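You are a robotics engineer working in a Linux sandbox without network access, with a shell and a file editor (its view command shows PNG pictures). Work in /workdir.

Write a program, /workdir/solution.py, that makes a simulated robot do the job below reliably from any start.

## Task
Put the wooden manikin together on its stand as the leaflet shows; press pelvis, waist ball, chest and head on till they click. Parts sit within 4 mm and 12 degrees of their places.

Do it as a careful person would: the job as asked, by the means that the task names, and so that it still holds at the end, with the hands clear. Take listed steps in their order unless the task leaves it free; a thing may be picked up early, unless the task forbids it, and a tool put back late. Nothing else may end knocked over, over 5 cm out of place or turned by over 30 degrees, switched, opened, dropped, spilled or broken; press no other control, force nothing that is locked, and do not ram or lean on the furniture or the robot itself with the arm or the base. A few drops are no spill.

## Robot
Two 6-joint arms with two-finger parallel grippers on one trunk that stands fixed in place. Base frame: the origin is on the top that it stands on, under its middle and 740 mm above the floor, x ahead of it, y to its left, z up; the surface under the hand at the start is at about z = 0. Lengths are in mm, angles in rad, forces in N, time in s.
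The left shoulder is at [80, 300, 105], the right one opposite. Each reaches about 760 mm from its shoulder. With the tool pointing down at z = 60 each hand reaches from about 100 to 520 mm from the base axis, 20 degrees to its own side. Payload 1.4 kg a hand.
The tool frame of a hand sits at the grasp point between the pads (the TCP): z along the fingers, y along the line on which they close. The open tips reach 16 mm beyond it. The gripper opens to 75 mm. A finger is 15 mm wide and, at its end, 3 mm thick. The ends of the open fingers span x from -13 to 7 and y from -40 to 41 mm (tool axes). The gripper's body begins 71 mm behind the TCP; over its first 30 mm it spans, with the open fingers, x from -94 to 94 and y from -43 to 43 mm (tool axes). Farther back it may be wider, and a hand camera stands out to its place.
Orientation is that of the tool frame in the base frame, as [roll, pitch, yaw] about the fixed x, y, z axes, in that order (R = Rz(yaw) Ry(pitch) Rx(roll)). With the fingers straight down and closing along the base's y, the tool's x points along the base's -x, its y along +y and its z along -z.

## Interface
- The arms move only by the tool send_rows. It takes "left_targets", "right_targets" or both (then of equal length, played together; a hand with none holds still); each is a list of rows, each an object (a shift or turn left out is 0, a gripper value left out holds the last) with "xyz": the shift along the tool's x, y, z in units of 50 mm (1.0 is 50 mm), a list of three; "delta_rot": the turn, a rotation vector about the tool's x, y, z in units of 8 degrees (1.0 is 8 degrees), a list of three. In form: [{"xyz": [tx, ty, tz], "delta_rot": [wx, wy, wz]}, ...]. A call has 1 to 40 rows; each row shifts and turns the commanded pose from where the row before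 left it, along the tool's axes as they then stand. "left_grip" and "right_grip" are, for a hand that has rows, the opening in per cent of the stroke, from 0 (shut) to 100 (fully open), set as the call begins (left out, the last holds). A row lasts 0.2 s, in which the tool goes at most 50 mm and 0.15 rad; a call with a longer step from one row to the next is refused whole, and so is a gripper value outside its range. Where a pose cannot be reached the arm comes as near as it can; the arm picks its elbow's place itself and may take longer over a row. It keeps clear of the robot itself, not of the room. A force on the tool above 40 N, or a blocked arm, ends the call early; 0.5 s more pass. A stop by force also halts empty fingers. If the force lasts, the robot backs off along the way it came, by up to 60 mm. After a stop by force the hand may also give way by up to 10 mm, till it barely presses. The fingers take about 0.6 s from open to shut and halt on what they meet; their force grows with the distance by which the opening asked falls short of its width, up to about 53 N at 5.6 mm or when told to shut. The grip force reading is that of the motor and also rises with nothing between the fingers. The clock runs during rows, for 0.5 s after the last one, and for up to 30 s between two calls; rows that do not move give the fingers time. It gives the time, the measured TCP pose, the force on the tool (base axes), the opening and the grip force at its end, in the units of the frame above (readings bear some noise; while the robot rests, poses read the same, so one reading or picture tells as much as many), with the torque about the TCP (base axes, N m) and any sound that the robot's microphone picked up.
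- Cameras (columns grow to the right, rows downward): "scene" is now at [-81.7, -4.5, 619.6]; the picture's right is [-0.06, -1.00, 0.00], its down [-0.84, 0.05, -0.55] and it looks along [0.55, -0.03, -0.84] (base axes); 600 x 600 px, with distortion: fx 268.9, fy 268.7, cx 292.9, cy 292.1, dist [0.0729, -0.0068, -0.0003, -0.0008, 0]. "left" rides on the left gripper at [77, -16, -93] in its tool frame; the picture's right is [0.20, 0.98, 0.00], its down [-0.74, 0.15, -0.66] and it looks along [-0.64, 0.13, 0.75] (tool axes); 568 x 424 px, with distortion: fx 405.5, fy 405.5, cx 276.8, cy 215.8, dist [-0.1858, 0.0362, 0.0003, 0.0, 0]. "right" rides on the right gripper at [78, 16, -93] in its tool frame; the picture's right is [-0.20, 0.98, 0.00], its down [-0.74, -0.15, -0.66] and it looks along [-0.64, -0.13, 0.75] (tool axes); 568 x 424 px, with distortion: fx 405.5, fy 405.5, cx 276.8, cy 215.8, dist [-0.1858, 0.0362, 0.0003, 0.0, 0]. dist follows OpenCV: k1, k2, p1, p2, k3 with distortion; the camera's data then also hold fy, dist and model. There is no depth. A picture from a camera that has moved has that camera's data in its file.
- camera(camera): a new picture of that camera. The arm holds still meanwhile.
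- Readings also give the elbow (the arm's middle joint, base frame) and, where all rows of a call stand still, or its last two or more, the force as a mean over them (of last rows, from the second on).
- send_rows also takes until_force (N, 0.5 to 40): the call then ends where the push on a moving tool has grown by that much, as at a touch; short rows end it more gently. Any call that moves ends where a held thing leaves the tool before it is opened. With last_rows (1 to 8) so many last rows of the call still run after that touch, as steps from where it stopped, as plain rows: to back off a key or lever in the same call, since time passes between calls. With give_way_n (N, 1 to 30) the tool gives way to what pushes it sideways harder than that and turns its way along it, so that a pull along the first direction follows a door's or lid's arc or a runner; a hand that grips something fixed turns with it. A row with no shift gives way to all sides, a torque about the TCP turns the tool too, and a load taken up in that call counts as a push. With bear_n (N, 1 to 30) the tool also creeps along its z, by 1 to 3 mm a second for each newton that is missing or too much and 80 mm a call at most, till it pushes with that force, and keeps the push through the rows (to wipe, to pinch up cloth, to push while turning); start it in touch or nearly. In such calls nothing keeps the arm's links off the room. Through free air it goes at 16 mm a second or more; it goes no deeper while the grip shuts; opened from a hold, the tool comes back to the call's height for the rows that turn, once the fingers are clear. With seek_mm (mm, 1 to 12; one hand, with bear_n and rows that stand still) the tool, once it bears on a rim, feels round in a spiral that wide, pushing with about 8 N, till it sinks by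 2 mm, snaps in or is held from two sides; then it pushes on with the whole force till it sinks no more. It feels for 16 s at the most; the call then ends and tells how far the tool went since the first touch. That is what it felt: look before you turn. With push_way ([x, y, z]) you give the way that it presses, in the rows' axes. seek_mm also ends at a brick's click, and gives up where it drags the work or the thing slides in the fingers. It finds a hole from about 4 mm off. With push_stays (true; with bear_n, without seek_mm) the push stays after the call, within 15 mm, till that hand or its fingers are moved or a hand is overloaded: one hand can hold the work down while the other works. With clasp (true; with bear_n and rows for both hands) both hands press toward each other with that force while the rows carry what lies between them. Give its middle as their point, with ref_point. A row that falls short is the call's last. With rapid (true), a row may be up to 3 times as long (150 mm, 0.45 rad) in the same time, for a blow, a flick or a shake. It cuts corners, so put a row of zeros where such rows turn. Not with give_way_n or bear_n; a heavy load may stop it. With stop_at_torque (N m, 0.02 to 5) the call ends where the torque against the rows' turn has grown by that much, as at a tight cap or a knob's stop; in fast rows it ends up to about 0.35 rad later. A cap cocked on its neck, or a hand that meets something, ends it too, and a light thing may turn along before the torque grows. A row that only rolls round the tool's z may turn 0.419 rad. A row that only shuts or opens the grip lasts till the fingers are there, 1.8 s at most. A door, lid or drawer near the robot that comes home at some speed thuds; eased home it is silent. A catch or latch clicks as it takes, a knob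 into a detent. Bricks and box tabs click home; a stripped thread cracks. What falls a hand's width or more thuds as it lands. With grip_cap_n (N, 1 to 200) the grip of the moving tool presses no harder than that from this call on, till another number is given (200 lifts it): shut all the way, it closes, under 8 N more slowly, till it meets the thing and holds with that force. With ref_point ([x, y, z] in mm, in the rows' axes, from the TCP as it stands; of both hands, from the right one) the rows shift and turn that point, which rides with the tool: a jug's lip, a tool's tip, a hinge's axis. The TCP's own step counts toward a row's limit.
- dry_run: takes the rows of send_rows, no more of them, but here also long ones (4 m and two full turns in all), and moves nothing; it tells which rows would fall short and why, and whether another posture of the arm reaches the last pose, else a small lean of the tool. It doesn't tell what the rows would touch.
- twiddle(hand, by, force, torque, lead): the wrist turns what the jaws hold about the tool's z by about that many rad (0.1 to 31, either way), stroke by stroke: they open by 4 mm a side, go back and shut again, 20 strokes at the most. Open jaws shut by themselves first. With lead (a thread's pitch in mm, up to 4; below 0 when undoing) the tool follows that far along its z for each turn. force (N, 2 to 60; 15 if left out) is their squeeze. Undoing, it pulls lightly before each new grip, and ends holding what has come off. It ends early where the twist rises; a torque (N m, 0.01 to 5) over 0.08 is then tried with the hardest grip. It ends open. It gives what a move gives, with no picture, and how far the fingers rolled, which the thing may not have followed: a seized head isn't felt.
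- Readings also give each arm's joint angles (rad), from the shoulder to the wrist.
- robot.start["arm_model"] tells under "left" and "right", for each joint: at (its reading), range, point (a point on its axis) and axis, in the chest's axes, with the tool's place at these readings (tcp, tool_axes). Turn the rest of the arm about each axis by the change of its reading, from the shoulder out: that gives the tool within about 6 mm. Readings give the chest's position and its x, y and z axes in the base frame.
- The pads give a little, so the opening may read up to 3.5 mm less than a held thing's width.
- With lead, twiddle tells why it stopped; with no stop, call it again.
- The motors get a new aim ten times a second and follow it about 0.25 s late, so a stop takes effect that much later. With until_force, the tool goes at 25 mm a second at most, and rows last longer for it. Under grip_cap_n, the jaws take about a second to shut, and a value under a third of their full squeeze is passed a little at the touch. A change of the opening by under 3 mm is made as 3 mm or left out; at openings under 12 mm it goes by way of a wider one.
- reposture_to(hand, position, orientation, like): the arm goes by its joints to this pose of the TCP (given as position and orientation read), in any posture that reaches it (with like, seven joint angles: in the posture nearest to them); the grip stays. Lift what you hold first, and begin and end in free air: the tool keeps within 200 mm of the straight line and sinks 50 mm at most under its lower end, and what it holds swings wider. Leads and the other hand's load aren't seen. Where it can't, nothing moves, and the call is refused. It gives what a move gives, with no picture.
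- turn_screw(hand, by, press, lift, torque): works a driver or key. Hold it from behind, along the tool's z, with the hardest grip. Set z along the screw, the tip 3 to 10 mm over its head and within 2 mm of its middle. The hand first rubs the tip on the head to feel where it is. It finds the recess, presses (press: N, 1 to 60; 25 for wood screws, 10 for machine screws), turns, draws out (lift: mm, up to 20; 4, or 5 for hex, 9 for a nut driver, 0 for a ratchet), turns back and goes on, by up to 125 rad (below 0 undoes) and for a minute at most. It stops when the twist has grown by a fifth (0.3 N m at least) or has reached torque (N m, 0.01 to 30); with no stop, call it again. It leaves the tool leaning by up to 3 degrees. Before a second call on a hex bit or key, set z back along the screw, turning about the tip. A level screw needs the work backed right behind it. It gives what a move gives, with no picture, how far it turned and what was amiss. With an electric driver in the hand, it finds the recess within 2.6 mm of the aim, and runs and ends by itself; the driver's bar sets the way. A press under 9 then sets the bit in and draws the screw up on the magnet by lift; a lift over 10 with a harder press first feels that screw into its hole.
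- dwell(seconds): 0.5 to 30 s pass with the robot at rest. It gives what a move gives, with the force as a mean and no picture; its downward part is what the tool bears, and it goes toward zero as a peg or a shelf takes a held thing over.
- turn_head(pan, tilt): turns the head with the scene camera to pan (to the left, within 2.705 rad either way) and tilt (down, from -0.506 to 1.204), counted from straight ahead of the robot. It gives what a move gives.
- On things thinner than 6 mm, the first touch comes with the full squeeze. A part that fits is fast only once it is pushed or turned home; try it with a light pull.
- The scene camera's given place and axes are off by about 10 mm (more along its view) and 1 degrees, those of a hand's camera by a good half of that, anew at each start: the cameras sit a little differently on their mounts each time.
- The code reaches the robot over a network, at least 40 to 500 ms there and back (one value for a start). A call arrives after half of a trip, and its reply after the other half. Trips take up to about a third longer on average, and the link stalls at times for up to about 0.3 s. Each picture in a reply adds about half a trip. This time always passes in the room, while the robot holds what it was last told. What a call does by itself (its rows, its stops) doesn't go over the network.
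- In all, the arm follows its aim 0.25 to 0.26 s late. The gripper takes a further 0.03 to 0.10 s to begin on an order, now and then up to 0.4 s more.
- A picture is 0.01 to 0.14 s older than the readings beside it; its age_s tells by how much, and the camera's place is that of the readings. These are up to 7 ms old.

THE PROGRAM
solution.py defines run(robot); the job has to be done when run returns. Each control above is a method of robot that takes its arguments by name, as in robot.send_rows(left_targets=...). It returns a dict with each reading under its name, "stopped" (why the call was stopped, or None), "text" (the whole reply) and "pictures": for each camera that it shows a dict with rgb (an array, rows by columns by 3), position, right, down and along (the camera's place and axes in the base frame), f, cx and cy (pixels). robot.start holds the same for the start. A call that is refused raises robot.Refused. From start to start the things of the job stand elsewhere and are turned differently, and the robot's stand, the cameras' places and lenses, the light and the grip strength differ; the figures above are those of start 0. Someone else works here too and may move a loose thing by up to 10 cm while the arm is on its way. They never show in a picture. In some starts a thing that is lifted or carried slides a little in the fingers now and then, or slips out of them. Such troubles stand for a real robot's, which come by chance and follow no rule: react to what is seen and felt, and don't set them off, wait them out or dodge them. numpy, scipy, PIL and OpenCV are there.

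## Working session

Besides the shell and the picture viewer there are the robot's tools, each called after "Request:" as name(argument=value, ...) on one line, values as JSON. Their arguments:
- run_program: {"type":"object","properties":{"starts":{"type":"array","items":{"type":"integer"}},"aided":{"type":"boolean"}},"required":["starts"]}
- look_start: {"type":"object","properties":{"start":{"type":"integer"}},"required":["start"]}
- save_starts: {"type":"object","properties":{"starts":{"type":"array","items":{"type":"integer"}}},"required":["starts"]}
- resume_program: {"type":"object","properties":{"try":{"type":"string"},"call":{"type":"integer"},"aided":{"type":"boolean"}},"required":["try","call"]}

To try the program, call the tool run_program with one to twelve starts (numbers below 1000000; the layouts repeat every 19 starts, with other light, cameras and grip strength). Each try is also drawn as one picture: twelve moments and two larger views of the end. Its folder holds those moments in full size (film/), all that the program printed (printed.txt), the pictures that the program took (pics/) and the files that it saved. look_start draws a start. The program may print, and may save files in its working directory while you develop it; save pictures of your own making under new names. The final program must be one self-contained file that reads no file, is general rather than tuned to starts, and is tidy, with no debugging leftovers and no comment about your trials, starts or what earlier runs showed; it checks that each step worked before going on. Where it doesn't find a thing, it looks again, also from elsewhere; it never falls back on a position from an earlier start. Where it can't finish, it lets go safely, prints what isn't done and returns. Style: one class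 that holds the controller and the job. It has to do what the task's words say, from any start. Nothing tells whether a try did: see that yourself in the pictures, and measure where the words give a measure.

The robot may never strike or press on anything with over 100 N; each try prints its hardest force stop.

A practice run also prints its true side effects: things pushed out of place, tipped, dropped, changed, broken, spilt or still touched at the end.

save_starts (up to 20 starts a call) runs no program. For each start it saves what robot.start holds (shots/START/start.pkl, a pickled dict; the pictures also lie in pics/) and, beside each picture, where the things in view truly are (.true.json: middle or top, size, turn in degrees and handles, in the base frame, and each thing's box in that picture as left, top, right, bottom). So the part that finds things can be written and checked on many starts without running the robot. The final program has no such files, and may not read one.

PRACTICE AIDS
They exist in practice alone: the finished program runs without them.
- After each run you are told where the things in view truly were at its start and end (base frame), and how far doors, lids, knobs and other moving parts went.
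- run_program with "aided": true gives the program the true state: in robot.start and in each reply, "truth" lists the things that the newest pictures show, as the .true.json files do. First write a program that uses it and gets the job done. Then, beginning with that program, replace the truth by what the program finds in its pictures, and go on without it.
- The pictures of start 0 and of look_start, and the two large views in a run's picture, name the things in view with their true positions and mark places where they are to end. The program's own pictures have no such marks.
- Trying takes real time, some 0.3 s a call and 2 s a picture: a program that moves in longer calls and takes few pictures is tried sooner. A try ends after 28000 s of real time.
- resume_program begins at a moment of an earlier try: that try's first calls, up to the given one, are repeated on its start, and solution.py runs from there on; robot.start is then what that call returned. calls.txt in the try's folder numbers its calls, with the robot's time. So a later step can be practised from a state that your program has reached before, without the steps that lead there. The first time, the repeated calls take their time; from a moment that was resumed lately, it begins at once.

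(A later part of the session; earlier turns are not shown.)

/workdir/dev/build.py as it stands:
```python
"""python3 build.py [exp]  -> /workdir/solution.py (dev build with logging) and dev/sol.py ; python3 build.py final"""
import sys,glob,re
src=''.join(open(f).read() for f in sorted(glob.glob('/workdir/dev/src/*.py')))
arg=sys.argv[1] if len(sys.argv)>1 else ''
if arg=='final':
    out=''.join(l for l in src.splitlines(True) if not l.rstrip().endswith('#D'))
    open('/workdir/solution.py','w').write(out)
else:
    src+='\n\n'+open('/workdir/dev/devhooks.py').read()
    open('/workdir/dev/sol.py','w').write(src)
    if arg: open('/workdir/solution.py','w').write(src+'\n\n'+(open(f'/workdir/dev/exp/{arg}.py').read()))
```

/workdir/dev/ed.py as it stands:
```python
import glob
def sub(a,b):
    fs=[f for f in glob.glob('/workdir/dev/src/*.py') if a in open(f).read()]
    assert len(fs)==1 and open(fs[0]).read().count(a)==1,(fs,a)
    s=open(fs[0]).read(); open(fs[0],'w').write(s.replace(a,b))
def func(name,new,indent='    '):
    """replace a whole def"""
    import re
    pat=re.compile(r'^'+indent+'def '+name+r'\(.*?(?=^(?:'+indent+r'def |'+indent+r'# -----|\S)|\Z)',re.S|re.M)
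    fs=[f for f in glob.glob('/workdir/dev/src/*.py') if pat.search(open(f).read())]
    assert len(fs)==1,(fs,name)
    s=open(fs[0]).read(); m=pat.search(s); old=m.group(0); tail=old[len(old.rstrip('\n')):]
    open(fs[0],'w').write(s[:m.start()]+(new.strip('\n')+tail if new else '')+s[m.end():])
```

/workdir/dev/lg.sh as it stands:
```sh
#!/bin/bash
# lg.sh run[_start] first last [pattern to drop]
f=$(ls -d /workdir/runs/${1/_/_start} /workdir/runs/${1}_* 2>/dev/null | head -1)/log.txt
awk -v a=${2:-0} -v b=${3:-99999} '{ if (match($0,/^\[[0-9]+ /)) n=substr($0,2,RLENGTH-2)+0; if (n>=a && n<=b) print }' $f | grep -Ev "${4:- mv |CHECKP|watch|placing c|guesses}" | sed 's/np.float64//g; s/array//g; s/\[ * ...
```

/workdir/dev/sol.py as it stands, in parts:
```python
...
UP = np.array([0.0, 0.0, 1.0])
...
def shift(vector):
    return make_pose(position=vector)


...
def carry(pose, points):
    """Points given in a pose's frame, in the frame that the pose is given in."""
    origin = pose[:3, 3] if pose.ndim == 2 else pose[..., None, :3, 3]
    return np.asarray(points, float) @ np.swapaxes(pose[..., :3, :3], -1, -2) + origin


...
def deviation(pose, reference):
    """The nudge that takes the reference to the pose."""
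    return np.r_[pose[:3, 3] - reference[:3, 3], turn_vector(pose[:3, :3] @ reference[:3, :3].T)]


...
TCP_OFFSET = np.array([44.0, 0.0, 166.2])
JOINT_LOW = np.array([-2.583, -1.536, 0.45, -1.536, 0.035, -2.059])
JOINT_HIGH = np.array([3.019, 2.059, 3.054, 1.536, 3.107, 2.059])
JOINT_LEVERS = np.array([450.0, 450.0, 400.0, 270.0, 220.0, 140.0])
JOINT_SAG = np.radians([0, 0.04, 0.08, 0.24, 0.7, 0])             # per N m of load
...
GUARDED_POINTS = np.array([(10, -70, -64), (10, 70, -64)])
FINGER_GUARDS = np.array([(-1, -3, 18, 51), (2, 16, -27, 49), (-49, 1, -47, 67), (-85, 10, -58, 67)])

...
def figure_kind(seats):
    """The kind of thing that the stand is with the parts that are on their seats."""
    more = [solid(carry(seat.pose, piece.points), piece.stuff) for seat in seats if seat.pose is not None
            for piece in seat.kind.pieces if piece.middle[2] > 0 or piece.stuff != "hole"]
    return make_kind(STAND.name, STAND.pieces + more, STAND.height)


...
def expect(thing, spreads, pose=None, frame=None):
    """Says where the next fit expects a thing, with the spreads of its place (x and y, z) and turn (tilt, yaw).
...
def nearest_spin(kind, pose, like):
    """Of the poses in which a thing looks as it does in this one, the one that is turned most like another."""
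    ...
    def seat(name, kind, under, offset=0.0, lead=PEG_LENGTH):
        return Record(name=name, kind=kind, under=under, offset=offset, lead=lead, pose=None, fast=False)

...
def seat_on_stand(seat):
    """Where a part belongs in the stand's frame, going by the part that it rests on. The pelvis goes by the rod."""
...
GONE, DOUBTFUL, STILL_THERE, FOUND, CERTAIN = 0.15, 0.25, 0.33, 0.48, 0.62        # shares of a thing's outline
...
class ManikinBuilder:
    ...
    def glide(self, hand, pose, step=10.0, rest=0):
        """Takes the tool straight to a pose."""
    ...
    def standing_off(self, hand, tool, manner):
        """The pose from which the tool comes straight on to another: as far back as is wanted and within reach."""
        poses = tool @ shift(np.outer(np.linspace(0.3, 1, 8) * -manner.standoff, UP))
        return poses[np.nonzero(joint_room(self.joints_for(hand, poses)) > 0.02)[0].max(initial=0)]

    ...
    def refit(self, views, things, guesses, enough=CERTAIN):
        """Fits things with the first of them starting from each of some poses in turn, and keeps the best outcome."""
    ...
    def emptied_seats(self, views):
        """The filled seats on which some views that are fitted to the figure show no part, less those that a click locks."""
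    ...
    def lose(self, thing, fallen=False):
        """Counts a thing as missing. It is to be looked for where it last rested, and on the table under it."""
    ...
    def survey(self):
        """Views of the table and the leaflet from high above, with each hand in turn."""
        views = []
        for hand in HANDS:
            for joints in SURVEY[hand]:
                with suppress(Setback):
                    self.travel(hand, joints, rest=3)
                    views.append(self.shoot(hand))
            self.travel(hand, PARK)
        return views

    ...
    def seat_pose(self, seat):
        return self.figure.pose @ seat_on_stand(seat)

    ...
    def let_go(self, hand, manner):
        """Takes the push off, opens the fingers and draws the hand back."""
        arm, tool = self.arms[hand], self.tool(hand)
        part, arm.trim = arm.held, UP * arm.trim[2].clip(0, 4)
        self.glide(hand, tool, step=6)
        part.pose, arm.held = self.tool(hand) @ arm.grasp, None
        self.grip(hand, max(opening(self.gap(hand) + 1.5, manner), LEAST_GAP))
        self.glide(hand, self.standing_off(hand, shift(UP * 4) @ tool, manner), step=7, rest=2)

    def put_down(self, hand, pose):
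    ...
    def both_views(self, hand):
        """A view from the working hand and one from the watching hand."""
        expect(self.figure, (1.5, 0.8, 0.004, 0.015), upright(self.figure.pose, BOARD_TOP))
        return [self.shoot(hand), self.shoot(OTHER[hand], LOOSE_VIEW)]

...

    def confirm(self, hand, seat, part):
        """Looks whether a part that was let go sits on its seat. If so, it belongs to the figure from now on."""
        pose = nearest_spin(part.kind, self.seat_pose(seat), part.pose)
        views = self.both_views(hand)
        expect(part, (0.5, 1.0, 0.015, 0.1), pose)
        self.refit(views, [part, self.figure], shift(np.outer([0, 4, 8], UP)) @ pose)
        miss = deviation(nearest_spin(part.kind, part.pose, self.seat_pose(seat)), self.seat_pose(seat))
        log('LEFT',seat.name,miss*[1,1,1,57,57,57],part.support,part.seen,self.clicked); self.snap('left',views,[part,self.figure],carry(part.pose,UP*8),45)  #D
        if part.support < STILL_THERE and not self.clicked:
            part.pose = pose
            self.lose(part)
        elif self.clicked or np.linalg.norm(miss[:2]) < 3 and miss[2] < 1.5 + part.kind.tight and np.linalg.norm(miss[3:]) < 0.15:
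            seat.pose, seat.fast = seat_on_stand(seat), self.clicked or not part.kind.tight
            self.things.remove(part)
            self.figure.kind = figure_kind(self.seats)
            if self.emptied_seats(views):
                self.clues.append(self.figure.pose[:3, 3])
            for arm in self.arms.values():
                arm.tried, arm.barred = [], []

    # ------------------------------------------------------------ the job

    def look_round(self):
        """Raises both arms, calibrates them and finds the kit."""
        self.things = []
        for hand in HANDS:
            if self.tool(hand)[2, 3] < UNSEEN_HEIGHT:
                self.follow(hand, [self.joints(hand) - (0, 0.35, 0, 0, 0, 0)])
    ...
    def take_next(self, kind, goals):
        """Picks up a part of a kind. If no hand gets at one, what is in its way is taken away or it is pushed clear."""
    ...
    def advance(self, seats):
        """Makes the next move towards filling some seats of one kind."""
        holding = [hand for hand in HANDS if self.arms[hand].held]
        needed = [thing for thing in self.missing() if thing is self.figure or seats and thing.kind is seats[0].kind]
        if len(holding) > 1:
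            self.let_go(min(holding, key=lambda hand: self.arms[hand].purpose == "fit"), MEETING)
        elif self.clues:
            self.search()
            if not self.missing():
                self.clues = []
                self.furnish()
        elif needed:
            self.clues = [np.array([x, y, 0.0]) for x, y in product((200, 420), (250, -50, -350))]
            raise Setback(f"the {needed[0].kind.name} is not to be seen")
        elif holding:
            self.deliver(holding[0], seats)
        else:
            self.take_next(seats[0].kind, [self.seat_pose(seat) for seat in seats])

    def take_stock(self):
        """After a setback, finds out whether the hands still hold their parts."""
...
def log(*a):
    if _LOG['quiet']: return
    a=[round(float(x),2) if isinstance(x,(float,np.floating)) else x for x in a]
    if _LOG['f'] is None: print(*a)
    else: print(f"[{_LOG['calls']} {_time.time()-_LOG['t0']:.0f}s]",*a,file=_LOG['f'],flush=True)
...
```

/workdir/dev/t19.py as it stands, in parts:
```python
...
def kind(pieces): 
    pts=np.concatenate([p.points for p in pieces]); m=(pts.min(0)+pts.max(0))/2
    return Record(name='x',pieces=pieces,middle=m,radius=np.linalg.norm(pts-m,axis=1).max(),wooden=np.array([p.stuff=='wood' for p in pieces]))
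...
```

```bash
cd /workdir/runs; for r in 048_* 049_* 050_*; do echo -n "$r "; grep -E "LEFT (pelvis|chest|left arm|right arm)" $r/log.txt | sed -E 's/.*LEFT ([a-z ]+) \[ *(.*)\] ([0-9.]+) ([0-9]+).*/\1|\2|\3|\4/' | awk -F'|' '{split($2,a," "); printf "%s x%.1f yaw%.0f s%.2f/%d; ", substr($1,1,6), a[1], a[6], $3, $4}'; echo; done; cat /workdir/dev/exp/main.py; sed -n 205,238p /workdir/dev/src/25_kinds.py
```

```text
048_start51 pelvis x-0.7 yaw1 s0.57/202; chest x0.1 yaw-1 s0.68/235; left a x-0.1 yaw-0 s0.54/211; right  x-0.4 yaw-0 s0.44/162; 
048_start52 pelvis x-0.4 yaw1 s0.65/215; chest x-0.5 yaw1 s0.66/272; left a x0.1 yaw-0 s0.47/162; right  x-0.3 yaw0 s0.57/183; 
048_start55 pelvis x-0.1 yaw0 s0.60/194; chest x-0.6 yaw-0 s0.72/265; right  x-0.2 yaw1 s0.50/126; left a x-0.2 yaw-0 s0.53/170; 
048_start57 pelvis x-0.3 yaw0 s0.59/191; chest x0.1 yaw-1 s0.64/228; left a x0.4 yaw1 s0.53/218; right  x0.0 yaw1 s0.57/194; 
048_start58 pelvis x-0.3 yaw-0 s0.52/205; chest x-0.9 yaw0 s0.72/259; left a x0.0 yaw-0 s0.58/195; right  x-0.0 yaw-1 s0.56/144; 
048_start78 pelvis x0.1 yaw-0 s0.60/212; chest x-0.0 yaw-1 s0.52/237; right  x-0.4 yaw-0 s0.43/124; left a x0.0 yaw-3 s0.69/120; 
049_start60 pelvis x0.0 yaw2 s0.57/197; chest x-0.0 yaw-1 s0.63/208; left a x-0.3 yaw-0 s0.47/186; right  x-0.1 yaw1 s0.45/138; 
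049_start61 pelvis x-0.4 yaw1 s0.58/217; chest x-0.0 yaw-2 s0.65/209; left a x-0.2 yaw0 s0.49/178; right  x-0.0 yaw0 s0.51/152; 
049_start62 pelvis x0.1 yaw0 s0.54/213; chest x0.0 yaw-1 s0.67/235; left a x0.1 yaw-0 s0.47/169; right  x-0.1 yaw-1 s0.55/176; 
049_start63 pelvis x0.3 yaw-1 s0.57/209; chest x0.2 yaw-2 s0.71/239; left a x-0.3 yaw1 s0.53/183; right  x-0.0 yaw-1 s0.61/163; 
049_start64 pelvis x-0.3 yaw1 s0.60/206; chest x0.2 yaw-1 s0.71/216; left a x-0.6 yaw1 s0.35/163; right  x0.1 yaw-0 s0.50/142; 
049_start97 pelvis x0.0 yaw0 s0.57/177; chest x0.2 yaw-2 s0.61/223; right  x-0.3 yaw1 s0.46/163; left a x0.2 yaw2 s0.35/132; 
050_start116 pelvis x-0.1 yaw-0 s0.57/171; chest x0.1 yaw0 s0.65/217; right  x-0.4 yaw1 s0.48/159; left a x-0.4 yaw0 s0.31/115; left a x-0.6 yaw3 s0.53/162; right  x-0.0 yaw0 s0.51/152; 
050_start65 pelvis x0.7 yaw-1 s0.47/194; chest x-0.1 yaw1 s0.63/242; left a x-0.0 yaw-0 s0.50/171; right  x-0.4 yaw0 s0.64/143; 
050_start66 pelvis x-0.4 yaw1 s0.54/203; chest x0.1 yaw-1 s0.62/227; left a x-0.4 yaw1 s0.55/171; right  x0.7 yaw2 s0.65/149; 
050_start67 pelvis x-0.6 yaw-0 s0.59/187; chest x0.3 yaw1 s0.66/245; right  x-0.2 yaw1 s0.49/152; left a x0.1 yaw-0 s0.41/161; 
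050_start68 pelvis x-0.4 yaw0 s0.60/207; chest x0.3 yaw-0 s0.65/203; left a x0.1 yaw-0 s0.49/189; right  x-0.2 yaw-0 s0.55/128; 
050_start69 pelvis x0.2 yaw1 s0.57/186; chest x0.1 yaw-1 s0.71/205; left a x-0.2 yaw0 s0.44/160; right  x-0.5 yaw1 s0.54/151; 
def run(robot):
    b=begin(robot)
    try: b.build()
    except Exception: log(_tb.format_exc()); print(_tb.format_exc()[-400:])

def nearest_spin(kind, pose, like):
    """Of the poses in which a thing looks as it does in this one, the one that is turned most like another."""
    if kind.symmetry:
        poses = pose @ kind.spins
        return poses[(poses[:, :3, :3] * like[:3, :3]).sum((1, 2)).argmax()]
    return make_pose(turn(np.cross(like[:3, 2], pose[:3, 2]) / np.sinc(angle_between(like[:3, 2], pose[:3, 2]) / np.pi))
                     @ like[:3, :3], pose[:3, 3])


def make_seats():
    """The parts' seats in the leaflet's order. A seat's pose, in the stand's frame, is None till it is filled."""
    def seat(name, kind, under, offset=0.0, lead=PEG_LENGTH):
        return Record(name=name, kind=kind, under=under, offset=offset, lead=lead, pose=None, fast=False)

    base = Record(kind=STAND, pose=np.eye(4))
    feet = [seat(hand + " foot", FOOT, base, SIDE[hand] * LEG_SPREAD, 8.0) for hand in HANDS]
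    shins = [seat(hand + " shin", SHIN, foot) for hand, foot in zip(HANDS, feet)]
    thighs = [seat(hand + " thigh", THIGH, shin) for hand, shin in zip(HANDS, shins)]
    pelvis = seat("pelvis", PELVIS, thighs[0])
    waist = seat("waist ball", WAIST, pelvis)
    chest = seat("chest", CHEST, waist)
    arms = [seat(hand + " arm", ARM, chest, SIDE[hand] * ARM_SPREAD) for hand in HANDS]
    return [*feet, *shins, *thighs, pelvis, waist, chest, *arms, seat("head", HEAD, chest)]


def seat_on_stand(seat):
    """Where a part belongs in the stand's frame, going by the part that it rests on. The pelvis goes by the rod."""
    pose = seat.under.pose @ shift((0, seat.offset, seat.under.kind.height))
    if seat.kind is PELVIS:
        return shift(UP * (pose[2, 3] + 0.3))
    if seat.offset:
        return pose @ make_pose(about(2, np.pi * (seat.kind is ARM and seat.offset < 0)))
    return pose @ make_pose(about(2, -heading_of(pose)))
```

```bash
cd /workdir/dev; cat > e76.py <<'E'
from ed import *
sub("[(-1, -3, 18, 51), (2, 16, -27, 49), (-49, 1, -47, 67), (-85, 10, -58, 67)]","[(-1, -3, 18, 54), (2, 16, -27, 52), (-49, 1, -47, 70), (-85, 10, -58, 70)]")
sub('''JOINT_LOW = np.array([-2.583, -1.536, 0.45, -1.536, 0.035, -2.059])
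JOINT_HIGH = np.array([3.019, 2.059, 3.054, 1.536, 3.107, 2.059])
''','''JOINT_LOW = np.array([-2.583, -1.536, 0.45, -1.536, 0.035, -2.059])
JOINT_HIGH = np.array([2.0, 2.059, 3.054, 1.536, 3.107, 2.059])  # the first joint is not to take the arm behind the mast
''')
func('confirm','''    def confirm(self, hand, seat, part):
        """Looks whether a part that was let go sits on its seat, and whether the others are still on."""
        pose = nearest_spin(part.kind, self.seat_pose(seat), part.pose)
        views = self.both_views(hand)
        expect(part, (0.5, 1.0, 0.015, 0.1), pose)
        self.refit(views, [part, self.figure], shift(np.outer([0, 4, 8], UP)) @ pose)
        log('LEFT',seat.name,deviation(nearest_spin(part.kind, part.pose, self.seat_pose(seat)), self.seat_pose(seat))*[1,1,1,57,57,57],part.support,part.seen,self.clicked); self.snap('left',views,[part,self.figure],carry(part.pose,UP*8),45)  #D
        if part.support < STILL_THERE and not self.clicked:
            part.pose = pose
            self.lose(part)
        elif self.clicked or self.sits_on(seat, part):
            self.join(seat, part)
            if self.emptied_seats(views):
                self.clues.append(self.figure.pose[:3, 3])

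    def sits_on(self, seat, part):
        miss = deviation(nearest_spin(part.kind, part.pose, self.seat_pose(seat)), self.seat_pose(seat))
        return np.linalg.norm(miss[:2]) < 3 and miss[2] < 1.5 + part.kind.tight and np.linalg.norm(miss[3:]) < 0.15

    def join(self, seat, part):
        """From now on a part belongs to the figure."""
        seat.pose, seat.fast = seat_on_stand(seat), self.clicked or not part.kind.tight
        self.things.remove(part)
        self.figure.kind = figure_kind(self.seats)
        for arm in self.arms.values():
            arm.tried, arm.barred = [], []
''')
sub('''        else:
            self.take_next(seats[0].kind, [self.seat_pose(seat) for seat in seats])
''','''        elif seated:
            log('PLAN adopt',seated[0][0].name)  #D
            self.join(*seated[0])
        else:
            self.take_next(seats[0].kind, [self.seat_pose(seat) for seat in seats])
''')
sub('''        if len(holding) > 1:
''','''        seated = [(seat, thing) for seat, thing in product(seats, self.things)
                  if not needed and thing.kind is seat.kind and not thing.kind.tight and self.sits_on(seat, thing)]
        if len(holding) > 1:
''')
sub('''        self.glide(hand, self.standing_off(hand, shift(UP * 4) @ tool, manner), step=7, rest=2)
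''','''        with suppress(Setback):
            self.glide(hand, self.standing_off(hand, shift(UP * 4) @ tool, manner), step=7, rest=2)
''')
E
python3 e76.py; python3 build.py main; cat par.sh; A=0,1,3,4,5,6,7,8,9 B=10,11,12,13,14,15,16,17,18 ./par.sh t30.py
```

```text
#!/bin/bash
export OMP_NUM_THREADS=1 OPENBLAS_NUM_THREADS=1 PYTHONPATH=/workdir/dev:$PYTHONPATH
s=$1; shift
python3 $s ${A:-0,2,4,6,8,10,12,14,16,18} "$@" > /workdir/tmp/o0.txt 2>&1 &
python3 $s ${B:-1,3,5,7,9,11,13,15,17} "$@" > /workdir/tmp/o1.txt 2>&1; wait
cat /workdir/tmp/o[01].txt | sed 's/np.float64//g; s/np.float32//g; s/array//g' | sort -s -n -k1,1 | cut -c1-${W:-330}
Still running in the background as job /tmp/bash_jobs.1000/0841e0777793 (pid 6209).
```

```bash
tail -n 18 /tmp/bash_jobs.1000/0841e0777793/stdout
```

```text
0 15 84 s foL4> foL2 foL5> foR2 shL0 shR1 thL0 thL0 peL3 waL1 chL2 arL3 arR4 heR5> heR0
1 14 75 s foL2 foL4> foR2 shR0 shL1 thR0 thR0 peL1 waR2 chR4> chL1 arL2 arR6 heR2
3 14 71 s foR3 foL4> foL2 shR1 shL1 thL1 thR2 peR1 waR5> waR1 chR2 arL3 arR4 heR0
4 17 88 s foL4> foL2 foL5> foR2 shL1 shR2> shR1 thL1 thL1 peR2 waL5> waL2 chR1 arL2 arR6 heR6> heR0
5 15 79 s foL4> foL2 foL5> foR3 shL0 shR0 thL1 thL1 peL1 waR2 chR5> chR0 arL3 arR4 heR15=
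6 14 77 s foL4> foL2 foR4 shR1 shL1 thR0 thR1 peL2 waR2 chL6> chL0 arL3 arR4 heR3
7 15 58 s foL2 foL8*> foR2 shR0 shL1 thL1 thL5> thL0 peR3 waR2 chR7> chR0 arL3 arR4 heR15=
8 15 71 s foL2 foR9> foR7 shR0 shL1 thL1 thL1 peR4> peL1 waL2 chR6> chL0 arL2 arR5 heR1
9 18 90 s foL4> foL2 foL4> foR2 shR0 shR2> shL1 thR0 thR2 peR4> peL2 waR2 chR4> chR0 arL2 arR10 heR2> heR0
10 14 79 s foR5> foL2 foR5> foR2 shR0 shR8* thR0 thL1 peR1 waR2 chR6= arR3 arL3 heL3
11 14 73 s foL2 foL5> foR2 shL1 shR1 thL1 thR2 peR2 waR4> waL1 chR5 arL2 arR10 heR1
12 14 74 s foL3 foL9> foR7 shR1 shL1 thL1 thR1 peR1 waL2 chR4> chR0 arL3 arR4 heR0
13 14 85 s foR4 foL4> foL2 shR1 shL1 thR0 thL1 peR2 waR2 chR6> chL0 arL2 arR6 heR0
14 15 78 s foL4> foL2 foL5> foR2 shR0 shL1 thR0 thR1 peR3 waR2 chR4> chL0 arL3 arR4 heR0
15 14 107 s foL4> foR2 foL13= shR1 shL2 thR1 thL1 peL2 waR2 chR1 arL2 arR6 heR14> heL0
16 18 108 s foL5> foL2 foL11> foL11> foL8> foR2 shR1 shL1 thL1 thL1 peR6> peL1 waL2 chR4> chL0 arL2 arR5 heR0
17 15 84 s foL3 foL8> foL6 shL1 shR1 thL1 thR1 peL2 waR2 chR4> chR1 arR3 arL3 heR3> heR1
18 17 109 s foL4> foL2 foL11> foL9> foR2 shL0 shR1 thL0 thL0 peR2 waL1 chR6> chL0 arL2 arR6 heL5> heL0
```

Request:
run_program(starts=[40,59,72,73,75,135])

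```text
start 40: the program ran to its end; ended at 1509 s after 618 calls; force stops 0; side effects: none; picture: runs/053_start40/film.png
truly, at the start (base frame, mm): manikin foot middle [263.0, 306.0, 25.0], turned 36.0 degrees; manikin shin middle [194.0, -77.0, 44.0], turned -109.0 degrees; manikin thigh middle [98.0, 47.0, 37.0], turned -147.0 degrees; manikin foot middle [411.0, 57.0, 25.0], turned -29.0 degrees; manikin shin middle [178.0, 53.0, 44.0], turned 174.0 degrees; manikin thigh middle [204.0, 167.0, 46.0], turned 156.0 degrees; manikin arm middle [375.0, 261.0, 88.0], turned 90.0 degrees; manikin arm middle [375.0, -231.0, 88.0], turned -90.0 degrees; manikin pelvis middle [287.0, -107.0, 30.0], turned -72.0 degrees; manikin waist ball middle [146.0, -149.0, 17.0], turned -18.0 degrees; manikin chest middle [256.0, -250.0, 27.0], turned -43.0 degrees; manikin head middle [135.0, -271.0, 13.0], turned -149.0 degrees; folded orange t-shirt middle [285.0, 482.0, 31.0], turned -89.0 degrees; folded orange t-shirt middle [293.0, 487.0, 10.0], turned -91.0 degrees; white tray middle [320.0, -490.0, 13.0], turned -90.0 degrees; blue towel middle [279.0, -491.0, 27.0], its own corners [[326.0, -529.0, 7.0], [379.0, -424.0, 9.0], [221.0, -399.0, 7.0], [194.0, -583.0, 50.0]], 24% lying open
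truly, at the end (base frame, mm): manikin foot middle [257.0, 22.0, 43.0], turned -116.0 degrees; manikin shin middle [283.0, 51.0, 82.0], turned -146.0 degrees; manikin thigh middle [283.0, 51.0, 142.0], turned -154.0 degrees; manikin foot middle [273.0, 56.0, 43.0], turned -116.0 degrees; manikin shin middle [267.0, 17.0, 82.0], turned 177.0 degrees; manikin thigh middle [267.0, 17.0, 142.0], turned 49.0 degrees; manikin arm middle [292.0, 67.0, 215.0], turned 63.0 degrees; manikin arm middle [258.0, 1.0, 215.0], turned -117.0 degrees; manikin pelvis middle [275.0, 34.0, 188.0], turned -115.0 degrees; manikin waist ball middle [275.0, 34.0, 214.0], turned 37.0 degrees; manikin chest middle [275.0, 34.0, 251.0], turned 63.0 degrees; manikin head middle [275.0, 34.0, 296.0], turned 98.0 degrees; blue towel middle [279.0, -491.0, 27.0], its own corners [[326.0, -529.0, 7.0], [379.0, -424.0, 9.0], [221.0, -399.0, 7.0], [194.0, -583.0, 50.0]], 24% lying open; folded orange t-shirt middle [285.0, 482.0, 31.0], turned -89.0 degrees; white tray middle [320.0, -490.0, 13.0], turned -90.0 degrees; folded orange t-shirt middle [293.0, 487.0, 10.0], turned -91.0 degrees
Setback: the right arm stopped: stopped in row 6 (right hand): the held thing left the tool; the commanded pose is now the measured one
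Setback: the right arm stopped: out of reach
Setback: the stand is not where it was
The manikin is put together.

start 59: the program ran to its end; ended at 1439 s after 565 calls; force stops 0; side effects: none; picture: runs/053_start59/film.png
truly, at the start (base frame, mm): manikin foot middle [263.0, 306.0, 25.0], turned 36.0 degrees; manikin shin middle [194.0, -77.0, 44.0], turned -109.0 degrees; manikin thigh middle [98.0, 47.0, 37.0], turned -147.0 degrees; manikin foot middle [411.0, 57.0, 25.0], turned -29.0 degrees; manikin shin middle [178.0, 53.0, 44.0], turned 174.0 degrees; manikin thigh middle [204.0, 167.0, 46.0], turned 156.0 degrees; manikin arm middle [375.0, 261.0, 88.0], turned 90.0 degrees; manikin arm middle [375.0, -231.0, 88.0], turned -90.0 degrees; manikin pelvis middle [287.0, -107.0, 30.0], turned -72.0 degrees; manikin waist ball middle [146.0, -149.0, 17.0], turned -18.0 degrees; manikin chest middle [256.0, -250.0, 27.0], turned -43.0 degrees; manikin head middle [135.0, -271.0, 13.0], turned -149.0 degrees; folded orange t-shirt middle [285.0, 482.0, 31.0], turned -89.0 degrees; folded orange t-shirt middle [293.0, 487.0, 10.0], turned -91.0 degrees; white tray middle [320.0, -490.0, 13.0], turned -90.0 degrees; blue towel middle [279.0, -491.0, 27.0], its own corners [[326.0, -529.0, 7.0], [379.0, -424.0, 9.0], [221.0, -399.0, 7.0], [194.0, -583.0, 50.0]], 24% lying open
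truly, at the end (base frame, mm): manikin foot middle [274.0, -9.0, 43.0], turned -90.0 degrees; manikin shin middle [285.0, -9.0, 82.0], turned -52.0 degrees; manikin thigh middle [285.0, 29.0, 142.0], turned -128.0 degrees; manikin foot middle [274.0, 28.0, 43.0], turned -87.0 degrees; manikin shin middle [285.0, 29.0, 82.0], turned 169.0 degrees; manikin thigh middle [285.0, -9.0, 142.0], turned 171.0 degrees; manikin arm middle [285.0, 47.0, 215.0], turned 91.0 degrees; manikin arm middle [285.0, -27.0, 215.0], turned -89.0 degrees; manikin pelvis middle [285.0, 10.0, 188.0], turned -91.0 degrees; manikin waist ball middle [285.0, 10.0, 214.0], turned 65.0 degrees; manikin chest middle [285.0, 10.0, 251.0], turned 91.0 degrees; manikin head middle [285.0, 10.0, 296.0], turned 111.0 degrees; folded orange t-shirt middle [285.0, 482.0, 31.0], turned -89.0 degrees; blue towel middle [279.0, -491.0, 27.0], its own corners [[326.0, -529.0, 7.0], [379.0, -424.0, 9.0], [221.0, -399.0, 7.0], [194.0, -583.0, 50.0]], 24% lying open; folded orange t-shirt middle [293.0, 487.0, 10.0], turned -91.0 degrees; white tray middle [320.0, -490.0, 13.0], turned -90.0 degrees
Setback: the right arm stopped: out of reach
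The manikin is put together.

start 72: the program ran to its end; ended at 1314 s after 546 calls; force stops 0; side effects: none; picture: runs/053_start72/film.png
truly, at the start (base frame, mm): manikin foot middle [310.0, 150.0, 25.0], turned -91.0 degrees; manikin shin middle [255.0, -27.0, 44.0], turned -34.0 degrees; manikin thigh middle [178.0, -102.0, 37.0], turned -148.0 degrees; manikin foot middle [421.0, 202.0, 10.0], turned 133.0 degrees; manikin shin middle [130.0, -129.0, 35.0], turned 131.0 degrees; manikin thigh middle [295.0, 43.0, 46.0], turned -55.0 degrees; manikin arm middle [425.0, 111.0, 88.0], turned 90.0 degrees; manikin arm middle [425.0, -381.0, 88.0], turned -90.0 degrees; manikin pelvis middle [220.0, -245.0, 30.0], turned -108.0 degrees; manikin waist ball middle [374.0, 38.0, 26.0], turned 69.0 degrees; manikin chest middle [445.0, 5.0, 27.0], turned 84.0 degrees; manikin head middle [485.0, -398.0, 22.0], turned -76.0 degrees; folded orange t-shirt middle [335.0, 332.0, 31.0], turned -89.0 degrees; folded orange t-shirt middle [343.0, 337.0, 10.0], turned -91.0 degrees; manikin stand middle [335.0, -140.0, 94.0], turned -90.0 degrees; manikin kit board middle [460.0, -140.0, 72.0], turned -90.0 degrees
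truly, at the end (base frame, mm): manikin foot middle [324.0, -158.0, 43.0], turned -93.0 degrees; manikin shin middle [335.0, -159.0, 82.0], turned 44.0 degrees; manikin thigh middle [335.0, -121.0, 142.0], turned -70.0 degrees; manikin foot middle [325.0, -121.0, 43.0], turned -90.0 degrees; manikin shin middle [335.0, -121.0, 82.0], turned 112.0 degrees; manikin thigh middle [335.0, -159.0, 142.0], turned 39.0 degrees; manikin arm middle [334.0, -103.0, 215.0], turned 91.0 degrees; manikin arm middle [336.0, -177.0, 215.0], turned -89.0 degrees; manikin pelvis middle [335.0, -140.0, 188.0], turned -89.0 degrees; manikin waist ball middle [335.0, -140.0, 214.0], turned 101.0 degrees; manikin chest middle [335.0, -140.0, 251.0], turned 91.0 degrees; manikin head middle [335.0, -140.0, 296.0], turned -134.0 degrees; folded orange t-shirt middle [335.0, 332.0, 31.0], turned -89.0 degrees; folded orange t-shirt middle [343.0, 337.0, 10.0], turned -91.0 degrees; brass corner middle [322.0, 563.0, 14.0], turned -90.0 degrees; brass corner middle [242.0, 563.0, 14.0], turned -90.0 degrees
The manikin is put together.

start 73: the program ran to its end; ended at 1329 s after 641 calls; force stops 0; side effects: none; picture: runs/053_start73/film.png
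truly, at the start (base frame, mm): manikin foot middle [465.0, 101.0, 25.0], turned -19.0 degrees; manikin shin middle [165.0, 87.0, 35.0], turned 11.0 degrees; manikin thigh middle [325.0, 77.0, 46.0], turned 144.0 degrees; manikin foot middle [230.0, 254.0, 10.0], turned -65.0 degrees; manikin shin middle [217.0, -48.0, 44.0], turned -102.0 degrees; manikin thigh middle [238.0, 42.0, 46.0], turned -117.0 degrees; manikin arm middle [425.0, 161.0, 88.0], turned 90.0 degrees; manikin arm middle [425.0, -331.0, 88.0], turned -90.0 degrees; manikin pelvis middle [192.0, -233.0, 26.0], turned -157.0 degrees; manikin waist ball middle [229.0, -167.0, 26.0], turned 112.0 degrees; manikin chest middle [465.0, -128.0, 27.0], turned -126.0 degrees; manikin head middle [234.0, -352.0, 22.0], turned 138.0 degrees; folded orange t-shirt middle [335.0, 382.0, 31.0], turned -89.0 degrees; folded orange t-shirt middle [343.0, 387.0, 10.0], turned -91.0 degrees; manikin stand middle [335.0, -90.0, 94.0], turned -90.0 degrees; manikin kit board middle [460.0, -90.0, 72.0], turned -90.0 degrees
truly, at the end (base frame, mm): manikin foot middle [324.0, -71.0, 43.0], turned -92.0 degrees; manikin shin middle [335.0, -71.0, 82.0], turned -77.0 degrees; manikin thigh middle [335.0, -71.0, 142.0], turned 25.0 degrees; manikin foot middle [324.0, -109.0, 43.0], turned -90.0 degrees; manikin shin middle [335.0, -109.0, 82.0], turned -36.0 degrees; manikin thigh middle [335.0, -109.0, 142.0], turned -179.0 degrees; manikin arm middle [334.0, -53.0, 215.0], turned 91.0 degrees; manikin arm middle [335.0, -127.0, 215.0], turned -89.0 degrees; manikin pelvis middle [335.0, -90.0, 188.0], turned 90.0 degrees; manikin waist ball middle [335.0, -90.0, 214.0], turned 72.0 degrees; manikin chest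 middle [335.0, -90.0, 251.0], turned 91.0 degrees; manikin head middle [335.0, -90.0, 296.0], turned -89.0 degrees; folded orange t-shirt middle [335.0, 382.0, 31.0], turned -89.0 degrees; folded orange t-shirt middle [343.0, 387.0, 10.0], turned -91.0 degrees; blue towel middle [329.0, -591.0, 27.0], its own corners [[376.0, -629.0, 7.0], [429.0, -524.0, 9.0], [271.0, -499.0, 7.0], [244.0, -683.0, 50.0]], 24% lying open; white tray middle [370.0, -590.0, 13.0], turned -90.0 degrees
Setback: the fingers missed the arm
The manikin is put together.

start 75: the program ran to its end; ended at 1244 s after 617 calls; force stops 0; side effects: none; picture: runs/053_start75/film.png
truly, at the start (base frame, mm): manikin foot middle [474.0, 198.0, 10.0], turned -78.0 degrees; manikin shin middle [212.0, -205.0, 44.0], turned -123.0 degrees; manikin thigh middle [111.0, -147.0, 37.0], turned -97.0 degrees; manikin foot middle [216.0, 163.0, 25.0], turned 61.0 degrees; manikin shin middle [276.0, -46.0, 44.0], turned -102.0 degrees; manikin thigh middle [144.0, -70.0, 37.0], turned -114.0 degrees; manikin arm middle [425.0, 111.0, 88.0], turned 90.0 degrees; manikin arm middle [425.0, -381.0, 88.0], turned -90.0 degrees; manikin pelvis middle [386.0, -269.0, 30.0], turned 38.0 degrees; manikin waist ball middle [328.0, 30.0, 26.0], turned -116.0 degrees; manikin chest middle [193.0, -297.0, 23.0], turned -10.0 degrees; manikin head middle [468.0, -109.0, 22.0], turned 71.0 degrees; folded orange t-shirt middle [335.0, 332.0, 31.0], turned -89.0 degrees; folded orange t-shirt middle [343.0, 337.0, 10.0], turned -91.0 degrees; manikin stand middle [335.0, -140.0, 94.0], turned -90.0 degrees; manikin kit board middle [460.0, -140.0, 72.0], turned -90.0 degrees
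truly, at the end (base frame, mm): manikin foot middle [324.0, -121.0, 43.0], turned -90.0 degrees; manikin shin middle [335.0, -121.0, 82.0], turned -110.0 degrees; manikin thigh middle [335.0, -159.0, 142.0], turned -152.0 degrees; manikin foot middle [324.0, -159.0, 43.0], turned -91.0 degrees; manikin shin middle [335.0, -159.0, 82.0], turned 9.0 degrees; manikin thigh middle [335.0, -121.0, 142.0], turned -137.0 degrees; manikin arm middle [338.0, -103.0, 215.0], turned 85.0 degrees; manikin arm middle [332.0, -177.0, 215.0], turned -95.0 degrees; manikin pelvis middle [335.0, -140.0, 188.0], turned 90.0 degrees; manikin waist ball middle [335.0, -140.0, 214.0], turned 145.0 degrees; manikin chest middle [335.0, -140.0, 251.0], turned 85.0 degrees; manikin head middle [335.0, -140.0, 296.0], turned 147.0 degrees; folded orange t-shirt middle [335.0, 332.0, 31.0], turned -89.0 degrees; folded orange t-shirt middle [343.0, 337.0, 10.0], turned -91.0 degrees; brass corner middle [322.0, 563.0, 14.0], turned -90.0 degrees; brass corner middle [242.0, 563.0, 14.0], turned -90.0 degrees
The manikin is put together.

start 135: the program ran to its end; ended at 1200 s after 582 calls; force stops 0; side effects: none; picture: runs/053_start135/film.png
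truly, at the start (base frame, mm): manikin foot middle [263.0, 306.0, 25.0], turned 36.0 degrees; manikin shin middle [194.0, -77.0, 44.0], turned -109.0 degrees; manikin thigh middle [98.0, 47.0, 37.0], turned -147.0 degrees; manikin foot middle [411.0, 57.0, 25.0], turned -29.0 degrees; manikin shin middle [178.0, 53.0, 44.0], turned 174.0 degrees; manikin thigh middle [204.0, 167.0, 46.0], turned 156.0 degrees; manikin arm middle [375.0, 261.0, 88.0], turned 90.0 degrees; manikin arm middle [375.0, -231.0, 88.0], turned -90.0 degrees; manikin pelvis middle [287.0, -107.0, 30.0], turned -72.0 degrees; manikin waist ball middle [146.0, -149.0, 17.0], turned -18.0 degrees; manikin chest middle [256.0, -250.0, 27.0], turned -43.0 degrees; manikin head middle [135.0, -271.0, 13.0], turned -149.0 degrees; folded orange t-shirt middle [285.0, 482.0, 31.0], turned -89.0 degrees; white tray middle [320.0, -490.0, 13.0], turned -90.0 degrees; folded orange t-shirt middle [293.0, 487.0, 10.0], turned -91.0 degrees; blue towel middle [279.0, -491.0, 27.0], its own corners [[326.0, -529.0, 7.0], [379.0, -424.0, 9.0], [221.0, -399.0, 7.0], [194.0, -583.0, 50.0]], 24% lying open
truly, at the end (base frame, mm): manikin foot middle [274.0, -9.0, 43.0], turned -89.0 degrees; manikin shin middle [285.0, -9.0, 82.0], turned -62.0 degrees; manikin thigh middle [285.0, 29.0, 142.0], turned -100.0 degrees; manikin foot middle [274.0, 29.0, 43.0], turned -91.0 degrees; manikin shin middle [285.0, 29.0, 82.0], turned 126.0 degrees; manikin thigh middle [285.0, -9.0, 142.0], turned 177.0 degrees; manikin arm middle [283.0, 47.0, 215.0], turned 93.0 degrees; manikin arm middle [287.0, -27.0, 215.0], turned -87.0 degrees; manikin pelvis middle [285.0, 10.0, 188.0], turned -89.0 degrees; manikin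 waist ball middle [285.0, 10.0, 214.0], turned 64.0 degrees; manikin chest middle [285.0, 10.0, 251.0], turned 93.0 degrees; manikin head middle [285.0, 10.0, 296.0], turned 9.0 degrees; folded orange t-shirt middle [285.0, 482.0, 31.0], turned -89.0 degrees; blue towel middle [279.0, -491.0, 27.0], its own corners [[326.0, -529.0, 7.0], [379.0, -424.0, 9.0], [221.0, -399.0, 7.0], [194.0, -583.0, 50.0]], 24% lying open; white tray middle [320.0, -490.0, 13.0], turned -90.0 degrees; folded orange t-shirt middle [293.0, 487.0, 10.0], turned -91.0 degrees
The manikin is put together.
```

```bash
cd /workdir/runs; grep -E "PLAN|SETBACK|LEFT|handover|search|figure" 053_start40/log.txt | cut -c1-150 | tail -32; echo; grep -E "LEFT (pelvis|chest|left arm|right arm|head)" 053_start75/log.txt | cut -c1-150
```

```text
[198 557s] LEFT left shin [-0.03 -0.02 -0.21  0.08 -0.12 -0.  ] 0.59 186 False
[198 572s] PLAN thigh left fit 15 0.48 [190.14 169.95   8.56] 26.2 [-0.79 -0.17 39.59] [ 0.79  0.17 -0.59]
[225 627s] LEFT right thigh [-0.16  0.17  0.04 -0.12  0.16 -0.  ] 0.69 179 False
[225 632s] PLAN thigh left fit 15 0.53 [83.09 50.18  0.14] 26.2 [ 0.08  0.8  39.59] [-0.08 -0.8  -0.59]
[253 681s] LEFT left thigh [ 0.05  0.13  0.13  0.21 -0.13  0.  ] 0.67 206 False
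[253 684s] PLAN pelvis right fit 15 2.14 [ 271.42 -104.6     9.44] 38.6 [-0.   -4.   19.93] [ 0.    0.5  -0.87]
[291 771s] LEFT pelvis [ 0.05  0.1   0.76  0.34 -0.05  0.54] 0.59 196 True
[291 778s] PLAN waist ball right fit 15 1.98 [ 130.02 -146.3    -0.83] 30.0 [-5.35  0.   20.45] [ 0.67  0.   -0.74]
[328 867s] LEFT waist ball [-0.08  0.02 -0.59  0.19  0.24  0.  ] 0.63 120 True
[328 874s] PLAN chest right put down 15 4.93 [ 260.36 -224.18   24.97] 51.9 [ -3.72 -16.35  26.  ] [0.74 0.67 0.  ]
[346 940s] PLAN chest right fit 15 1.08 [ 283.44 -163.     29.84] 38.8 [-0. -5. 39.] [0. 1. 0.]
[383 1035s] LEFT chest [-1.36  0.39  0.07  0.1  -0.08 -0.77] 0.62 247 True
[383 1042s] PLAN arm right fit 9 2.73 [ 358.51 -213.02  144.26] 18.6 [ 0.98 26.63  4.49] [-0.12 -0.73 -0.67]
[414 1110s] LEFT right arm [-0.46 -0.29  0.32  2.39  0.18  1.41] 0.5 161 False
[414 1116s] PLAN arm left fit 9 3.37 [361.33 246.68 144.48] 18.6 [-1.11 26.03  5.05] [ 0.14 -0.65 -0.74]
[447 1196s] LEFT left arm [-0.46  0.13  0.62 -1.68 -0.48  1.18] 0.31 147 False
[459 1218s] search [269.36  50.69 216.28] 6
[459 1226s] PLAN adopt left arm
[459 1251s] PLAN push right [ 0. 95.  0.] [ 126.67 -304.64    6.69] [-0.6  -0.15 -0.79]
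[482 1326s] search [ 119.09 -210.28    0.  ] 6
[482 1390s] PLAN push right [ 0. 95.  0.] [ 115.73 -266.58    8.06] [-0.59 -0.01 -0.81]
[509 1496s] search [ 102.54 -173.53    0.  ] 6
[509 1505s] PLAN head right fit 15 0.66 [ 126.93 -163.37    8.99] 31.6 [-7.65 -1.63 34.16] [ 0.96  0.2  -0.21]
[524 1536s] SETBACK the right arm stopped: stopped in row 6 (right hand): the held thing left the tool; the commanded pose is now the measured one
[537 1573s] search [ 142.7  -123.87    0.  ] 6
[537 1580s] PLAN head right put down 15 2.64 [222.2  -65.34  17.04] 31.6 [-3.35  0.   36.22] [ 0.67 -0.   -0.74]
[547 1598s] SETBACK the right arm stopped: out of reach
[557 1645s] PLAN head left fit 15 0.53 [ 300.56 -138.76    9.65] 31.6 [-0.74  0.   33.17] [ 0.74  0.   -0.67]
[574 1698s] SETBACK the stand is not where it was
[588 1750s] search [266.92  11.31   0.  ] 6
[588 1751s] figure [261.89  35.38   8.22] 0.66
[616 1830s] LEFT head [ 0.35 -0.12 -0.14  0.62  0.29 -0.  ] 0.73 147 True

[380 1024s] LEFT pelvis [0.33 0.04 0.12 0.4  0.05 0.22] 0.59 182 True
[476 1265s] LEFT chest [ 0.   -0.27 -0.26 -0.13 -0.09 -2.39] 0.7 227 True
[522 1373s] LEFT left arm [ 0.04  0.07  0.48 -2.03  0.38 -1.43] 0.53 197 False
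[553 1439s] LEFT right arm [-0.49 -0.01  0.7   2.39 -0.23 -1.14] 0.54 154 False
[615 1607s] LEFT head [ 0.35 -0.07  0.01 -0.22  0.23  0.  ] 0.71 128 True
```

```bash
cd /workdir/dev; W=200 ./lg.sh 053_40 516 575 'blob|guesses|CHECK'; grep -E "^\[54[4-7] " /workdir/runs/053_start40/log.txt | grep -o "out of reach.*" | cut -c1-250
```

```text
[516 1521s] mv r 2 at [116.7 -135.7 23.6] lag [-0.8 -1.5 1.4] F [-0.1, -0.1, 0.3] gap 46.9 0.0 
[517 1522s] close 0.61 122 [0.29 -0.45 0.52 0.11 0.08 -0.15] [0.75 0.21 0.53]
[518 1523s] mv r 1 {'right_grip': 0.0, 'grip_cap_n': 30.0} at [117.1 -135.7 23.3] lag [-0.5 -1.5 1.1] F [-2.2, -5.4, -0.4] gap 30.4 27.4 
[519 1525s] mv r 8 at [117.3 -137.2 51. ] lag [-0. -2.8 -2. ] F [-0.5, 0.0, -1.6] gap 30.4 27.0 
[520 1526s] in hand [-0.89 0.48 -1.37 2.06 0.19 -0.06] 0.59 100 side 0.44
[520 1526s] placing costs [0.09] 0.09
[521 1527s] mv l 1 {'left_grip': 100.0} at [291.9 412.9 242.3] lag [-1. -0.2 3.4] F [-0.5, 0.3, -0.7] gap 74.9 0.1 
[522 1534s] mv r 24 at [141. -117.1 148.5] lag [-117.4 -111.4 -218.5] F [-0.7, 0.5, 0.6] gap 0.0 11.0 stopped in row 6 (right hand): the held thing left the tool; the commanded pose is now the measure
[524 1536s] SETBACK the right arm stopped: stopped in row 6 (right hand): the held thing left the tool; the commanded pose is now the measured one
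[526 1540s] mv r 12 at [206.1 -166. 166.7] lag [-1.2 1.4 0.8] F [-1.3, 0.6, 1.7] gap 0.0 11.2 
[528 1547s] mv r 29 at [42.8 -155.2 175.6] lag [1.3 2. 1.4] F [-0.1, 1.8, 1.0] gap 0.0 10.6 
[530 1552s] mv l 22 at [150.7 81. 205.8] lag [0.3 0.7 2.1] F [-0.4, 0.2, 0.2] gap 74.9 0.2 
[532 1559s] mv l 30 at [201.3 38.2 172.5] lag [-2.1 1.2 -0.6] F [-0.1, 0.8, -0.2] gap 74.9 0.1 
[534 1565s] mv r 24 at [196.2 -235.6 159.3] lag [-1.7 0. -0.2] F [0.2, 0.2, 1.5] gap 0.0 11.7 
[536 1572s] mv r 34 at [144.7 -100.8 179.8] lag [-1.4 1.1 0.2] F [0.6, -0.8, -1.0] gap 0.0 11.4 
[537 1573s] search [142.7 -123.87 0. ] 6
[537 1573s] seats []
[537 1573s] haunt head 0.03 273 [4.06 -0.16 2.87 3.41 2.75 -3.92]
[537 1580s] PLAN head right put down 15 2.64 [222.2 -65.34 17.04] 31.6 [-3.35 0. 36.22] [0.67 -0. -0.74]
[538 1585s] mv r 1 {'right_grip': 62.1} at [144.9 -100.8 179.9] lag [-0.8 0.9 0.4] F [0.4, 0.1, 0.1] gap 46.9 0.0 
[539 1588s] mv r 20 at [171.5 -91.3 63.3] lag [-0.5 1.3 1.9] F [0.3, 0.3, 0.8] gap 46.9 0.0 
[540 1589s] recheck head [-1.08 -0.38 -0.17 0.29 1. -1.12] 0.79 68
[541 1590s] mv r 3 at [181.2 -85. 44.8] lag [-0.2 0.9 1.1] F [-0.9, -0.4, 2.0] gap 46.9 0.0 
[542 1591s] mv r 5 at [189.9 -80.5 31.2] lag [-0.5 1. 2.3] F [0.1, -0.3, 1.1] gap 46.9 0.1 
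[543 1591s] close 0.5 81 [0.12 0.45 -0.41 0.06 -0.28 -0.29] [0.74 -0.39 -2.79]
[544 1594s] mv r 1 {'right_grip': 0.0, 'grip_cap_n': 30.0} at [190. -81.1 29.4] lag [-0.4 0.4 0.5] F [-0.1, 0.0, 0.1] gap 29.7 27.1 
[545 1596s] mv r 7 at [189.7 -82.1 37. ] lag [-0.7 -1.1 -21.6] F [-0.1, -0.6, -1.3] gap 29.7 27.3 ['right hand out of reach, approached as far as the arm can: row 3 (row 3: the arm would meet the othe
[547 1598s] SETBACK the right arm stopped: out of reach
[548 1605s] placing costs [2.2 3.43 2.2 inf] 2.2
[549 1617s] mv l 26 at [292.1 411.5 239.9] lag [-1.1 -1.2 1. ] F [-0.1, -2.1, -4.8] gap 74.9 0.1 
[550 1626s] mv r 30 at [294.7 -136.7 77.2] lag [-1. 1.1 1.1] F [-0.8, 1.1, 1.0] gap 29.7 26.9 ['the right forearm leant on something, up to 6 N']
[551 1626s] in hand [-0.32 -0.13 0.05 0.07 0.24 0.28] 0.67 59 side 0.41
[552 1629s] mv r 6 at [294.9 -136.8 51.9] lag [-1.1 1.1 1. ] F [-0.1, -0.1, 0.4] gap 29.7 26.5 
[553 1634s] mv r 10 at [296.8 -136.5 47. ] lag [0.7 1.1 5.8] F [0.0, 0.1, 4.2] gap 29.7 26.1 
[554 1636s] mv r 1 at [296.6 -136.1 47.4] lag [-0.2 0.7 0.6] F [1.0, 1.2, -0.7] gap 29.7 26.6 
[555 1638s] mv r 1 {'right_grip': 54.9} at [296.8 -136.2 47.3] lag [0.4 0.1 0.5] F [0.0, 1.8, 0.5] gap 41.6 0.2 
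[556 1640s] mv r 9 at [271.6 -127.4 77.9] lag [-0.8 -1.1 -2.8] F [0.3, -0.5, -2.1] gap 41.6 0.1 
[557 1640s] recheck head [0.23 -1.02 0.65 0.1 -0.29 -0.95] 0.82 67
[557 1645s] PLAN head left fit 15 0.53 [300.56 -138.76 9.65] 31.6 [-0.74 0. 33.17] [0.74 0. -0.67]
[558 1648s] mv l 1 {'left_grip': 62.1} at [292.1 412.3 241.6] lag [-1.1 -0.4 2.8] F [0.5, -1.0, 0.4] gap 46.9 0.1 
[559 1653s] mv r 32 at [293.2 -406.6 228.8] lag [-1. -0.2 -3. ] F [-0.4, 1.2, -1.4] gap 41.6 0.0 
[560 1660s] mv l 38 at [271.4 -123.8 74.8] lag [-2. 1.8 5.3] F [0.6, 0.3, 0.5] gap 46.9 0.0 
[561 1661s] recheck head [0.86 0.65 -1.17 0.18 0.22 -0.47] 0.43 93
[562 1662s] mv l 3 at [285.2 -129.7 54.4] lag [-2.9 2.8 0.4] F [-1.9, 5.1, -1.7] gap 46.9 0.1 
[563 1664s] mv l 5 at [296.7 -136.7 44.2] lag [-3.4 1.5 2.3] F [-1.8, 2.3, 0.3] gap 46.9 0.1 
[564 1666s] mv l 2 at [298.1 -139.1 44.5] lag [-4.8 -0. 4.6] F [-1.3, -1.2, -0.1] gap 46.9 0.0 
[565 1668s] mv l 2 at [299. -140.4 44.7] lag [-5.9 -2.2 6.9] F [-2.3, 0.1, 2.4] gap 46.9 0.1 
[566 1669s] close 0.46 118 [0. 0. 0. 0. 0. 0.] [1.85 2.53 -3.03]
[567 1672s] mv l 1 {'left_grip': 0.0, 'grip_cap_n': 30.0} at [299.2 -140.6 44.8] lag [-5.8 -2.4 7. ] F [1.3, -7.3, 1.7] gap 29.4 28.0 
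[568 1677s] mv l 7 at [302.9 -136.4 59.2] lag [-3.4 -0.1 -6.7] F [-0.1, -0.7, -1.1] gap 29.7 27.9 
[569 1677s] in hand [-0.53 2.02 0.5 3.63 0.52 -0.1 ] 0.29 91 side -0.04
[569 1678s] placing costs [0.39] 0.39
[570 1680s] mv r 1 {'right_grip': 100.0} at [293.3 -406.7 229. ] lag [-0.8 -0.1 -2.7] F [-0.3, 1.1, -1.4] gap 74.6 0.0 
[571 1688s] mv l 18 at [269.6 10.2 352.3] lag [0.4 -2.2 -1.5] F [-1.0, -0.6, -2.4] gap 29.7 27.7 
[571 1689s] watch 50 [2.56 2.57] [[0.91 0.42 0.05]] [0.4 -0.86 -0.33]
[572 1695s] mv r 22 at [199.3 -15.9 278.1] lag [0.4 -3. -1. ] F [0.1, 0.0, 0.4] gap 74.6 0.1 
[574 1698s] in hand [1.77 0.68 0.55 0.31 -4.1 -0.16] 0.6 138 side -0.25 ((0.1), 532, ([-2.1, -0.4, -0.5, -0.1, -0.3, 1.4]))
[574 1698s] SETBACK the stand is not where it was
out of reach, approached as far as the arm can: row 3 (row 3: the arm would meet the other arm; short by 6.0 mm and 0.0 rad)']
out of reach
```

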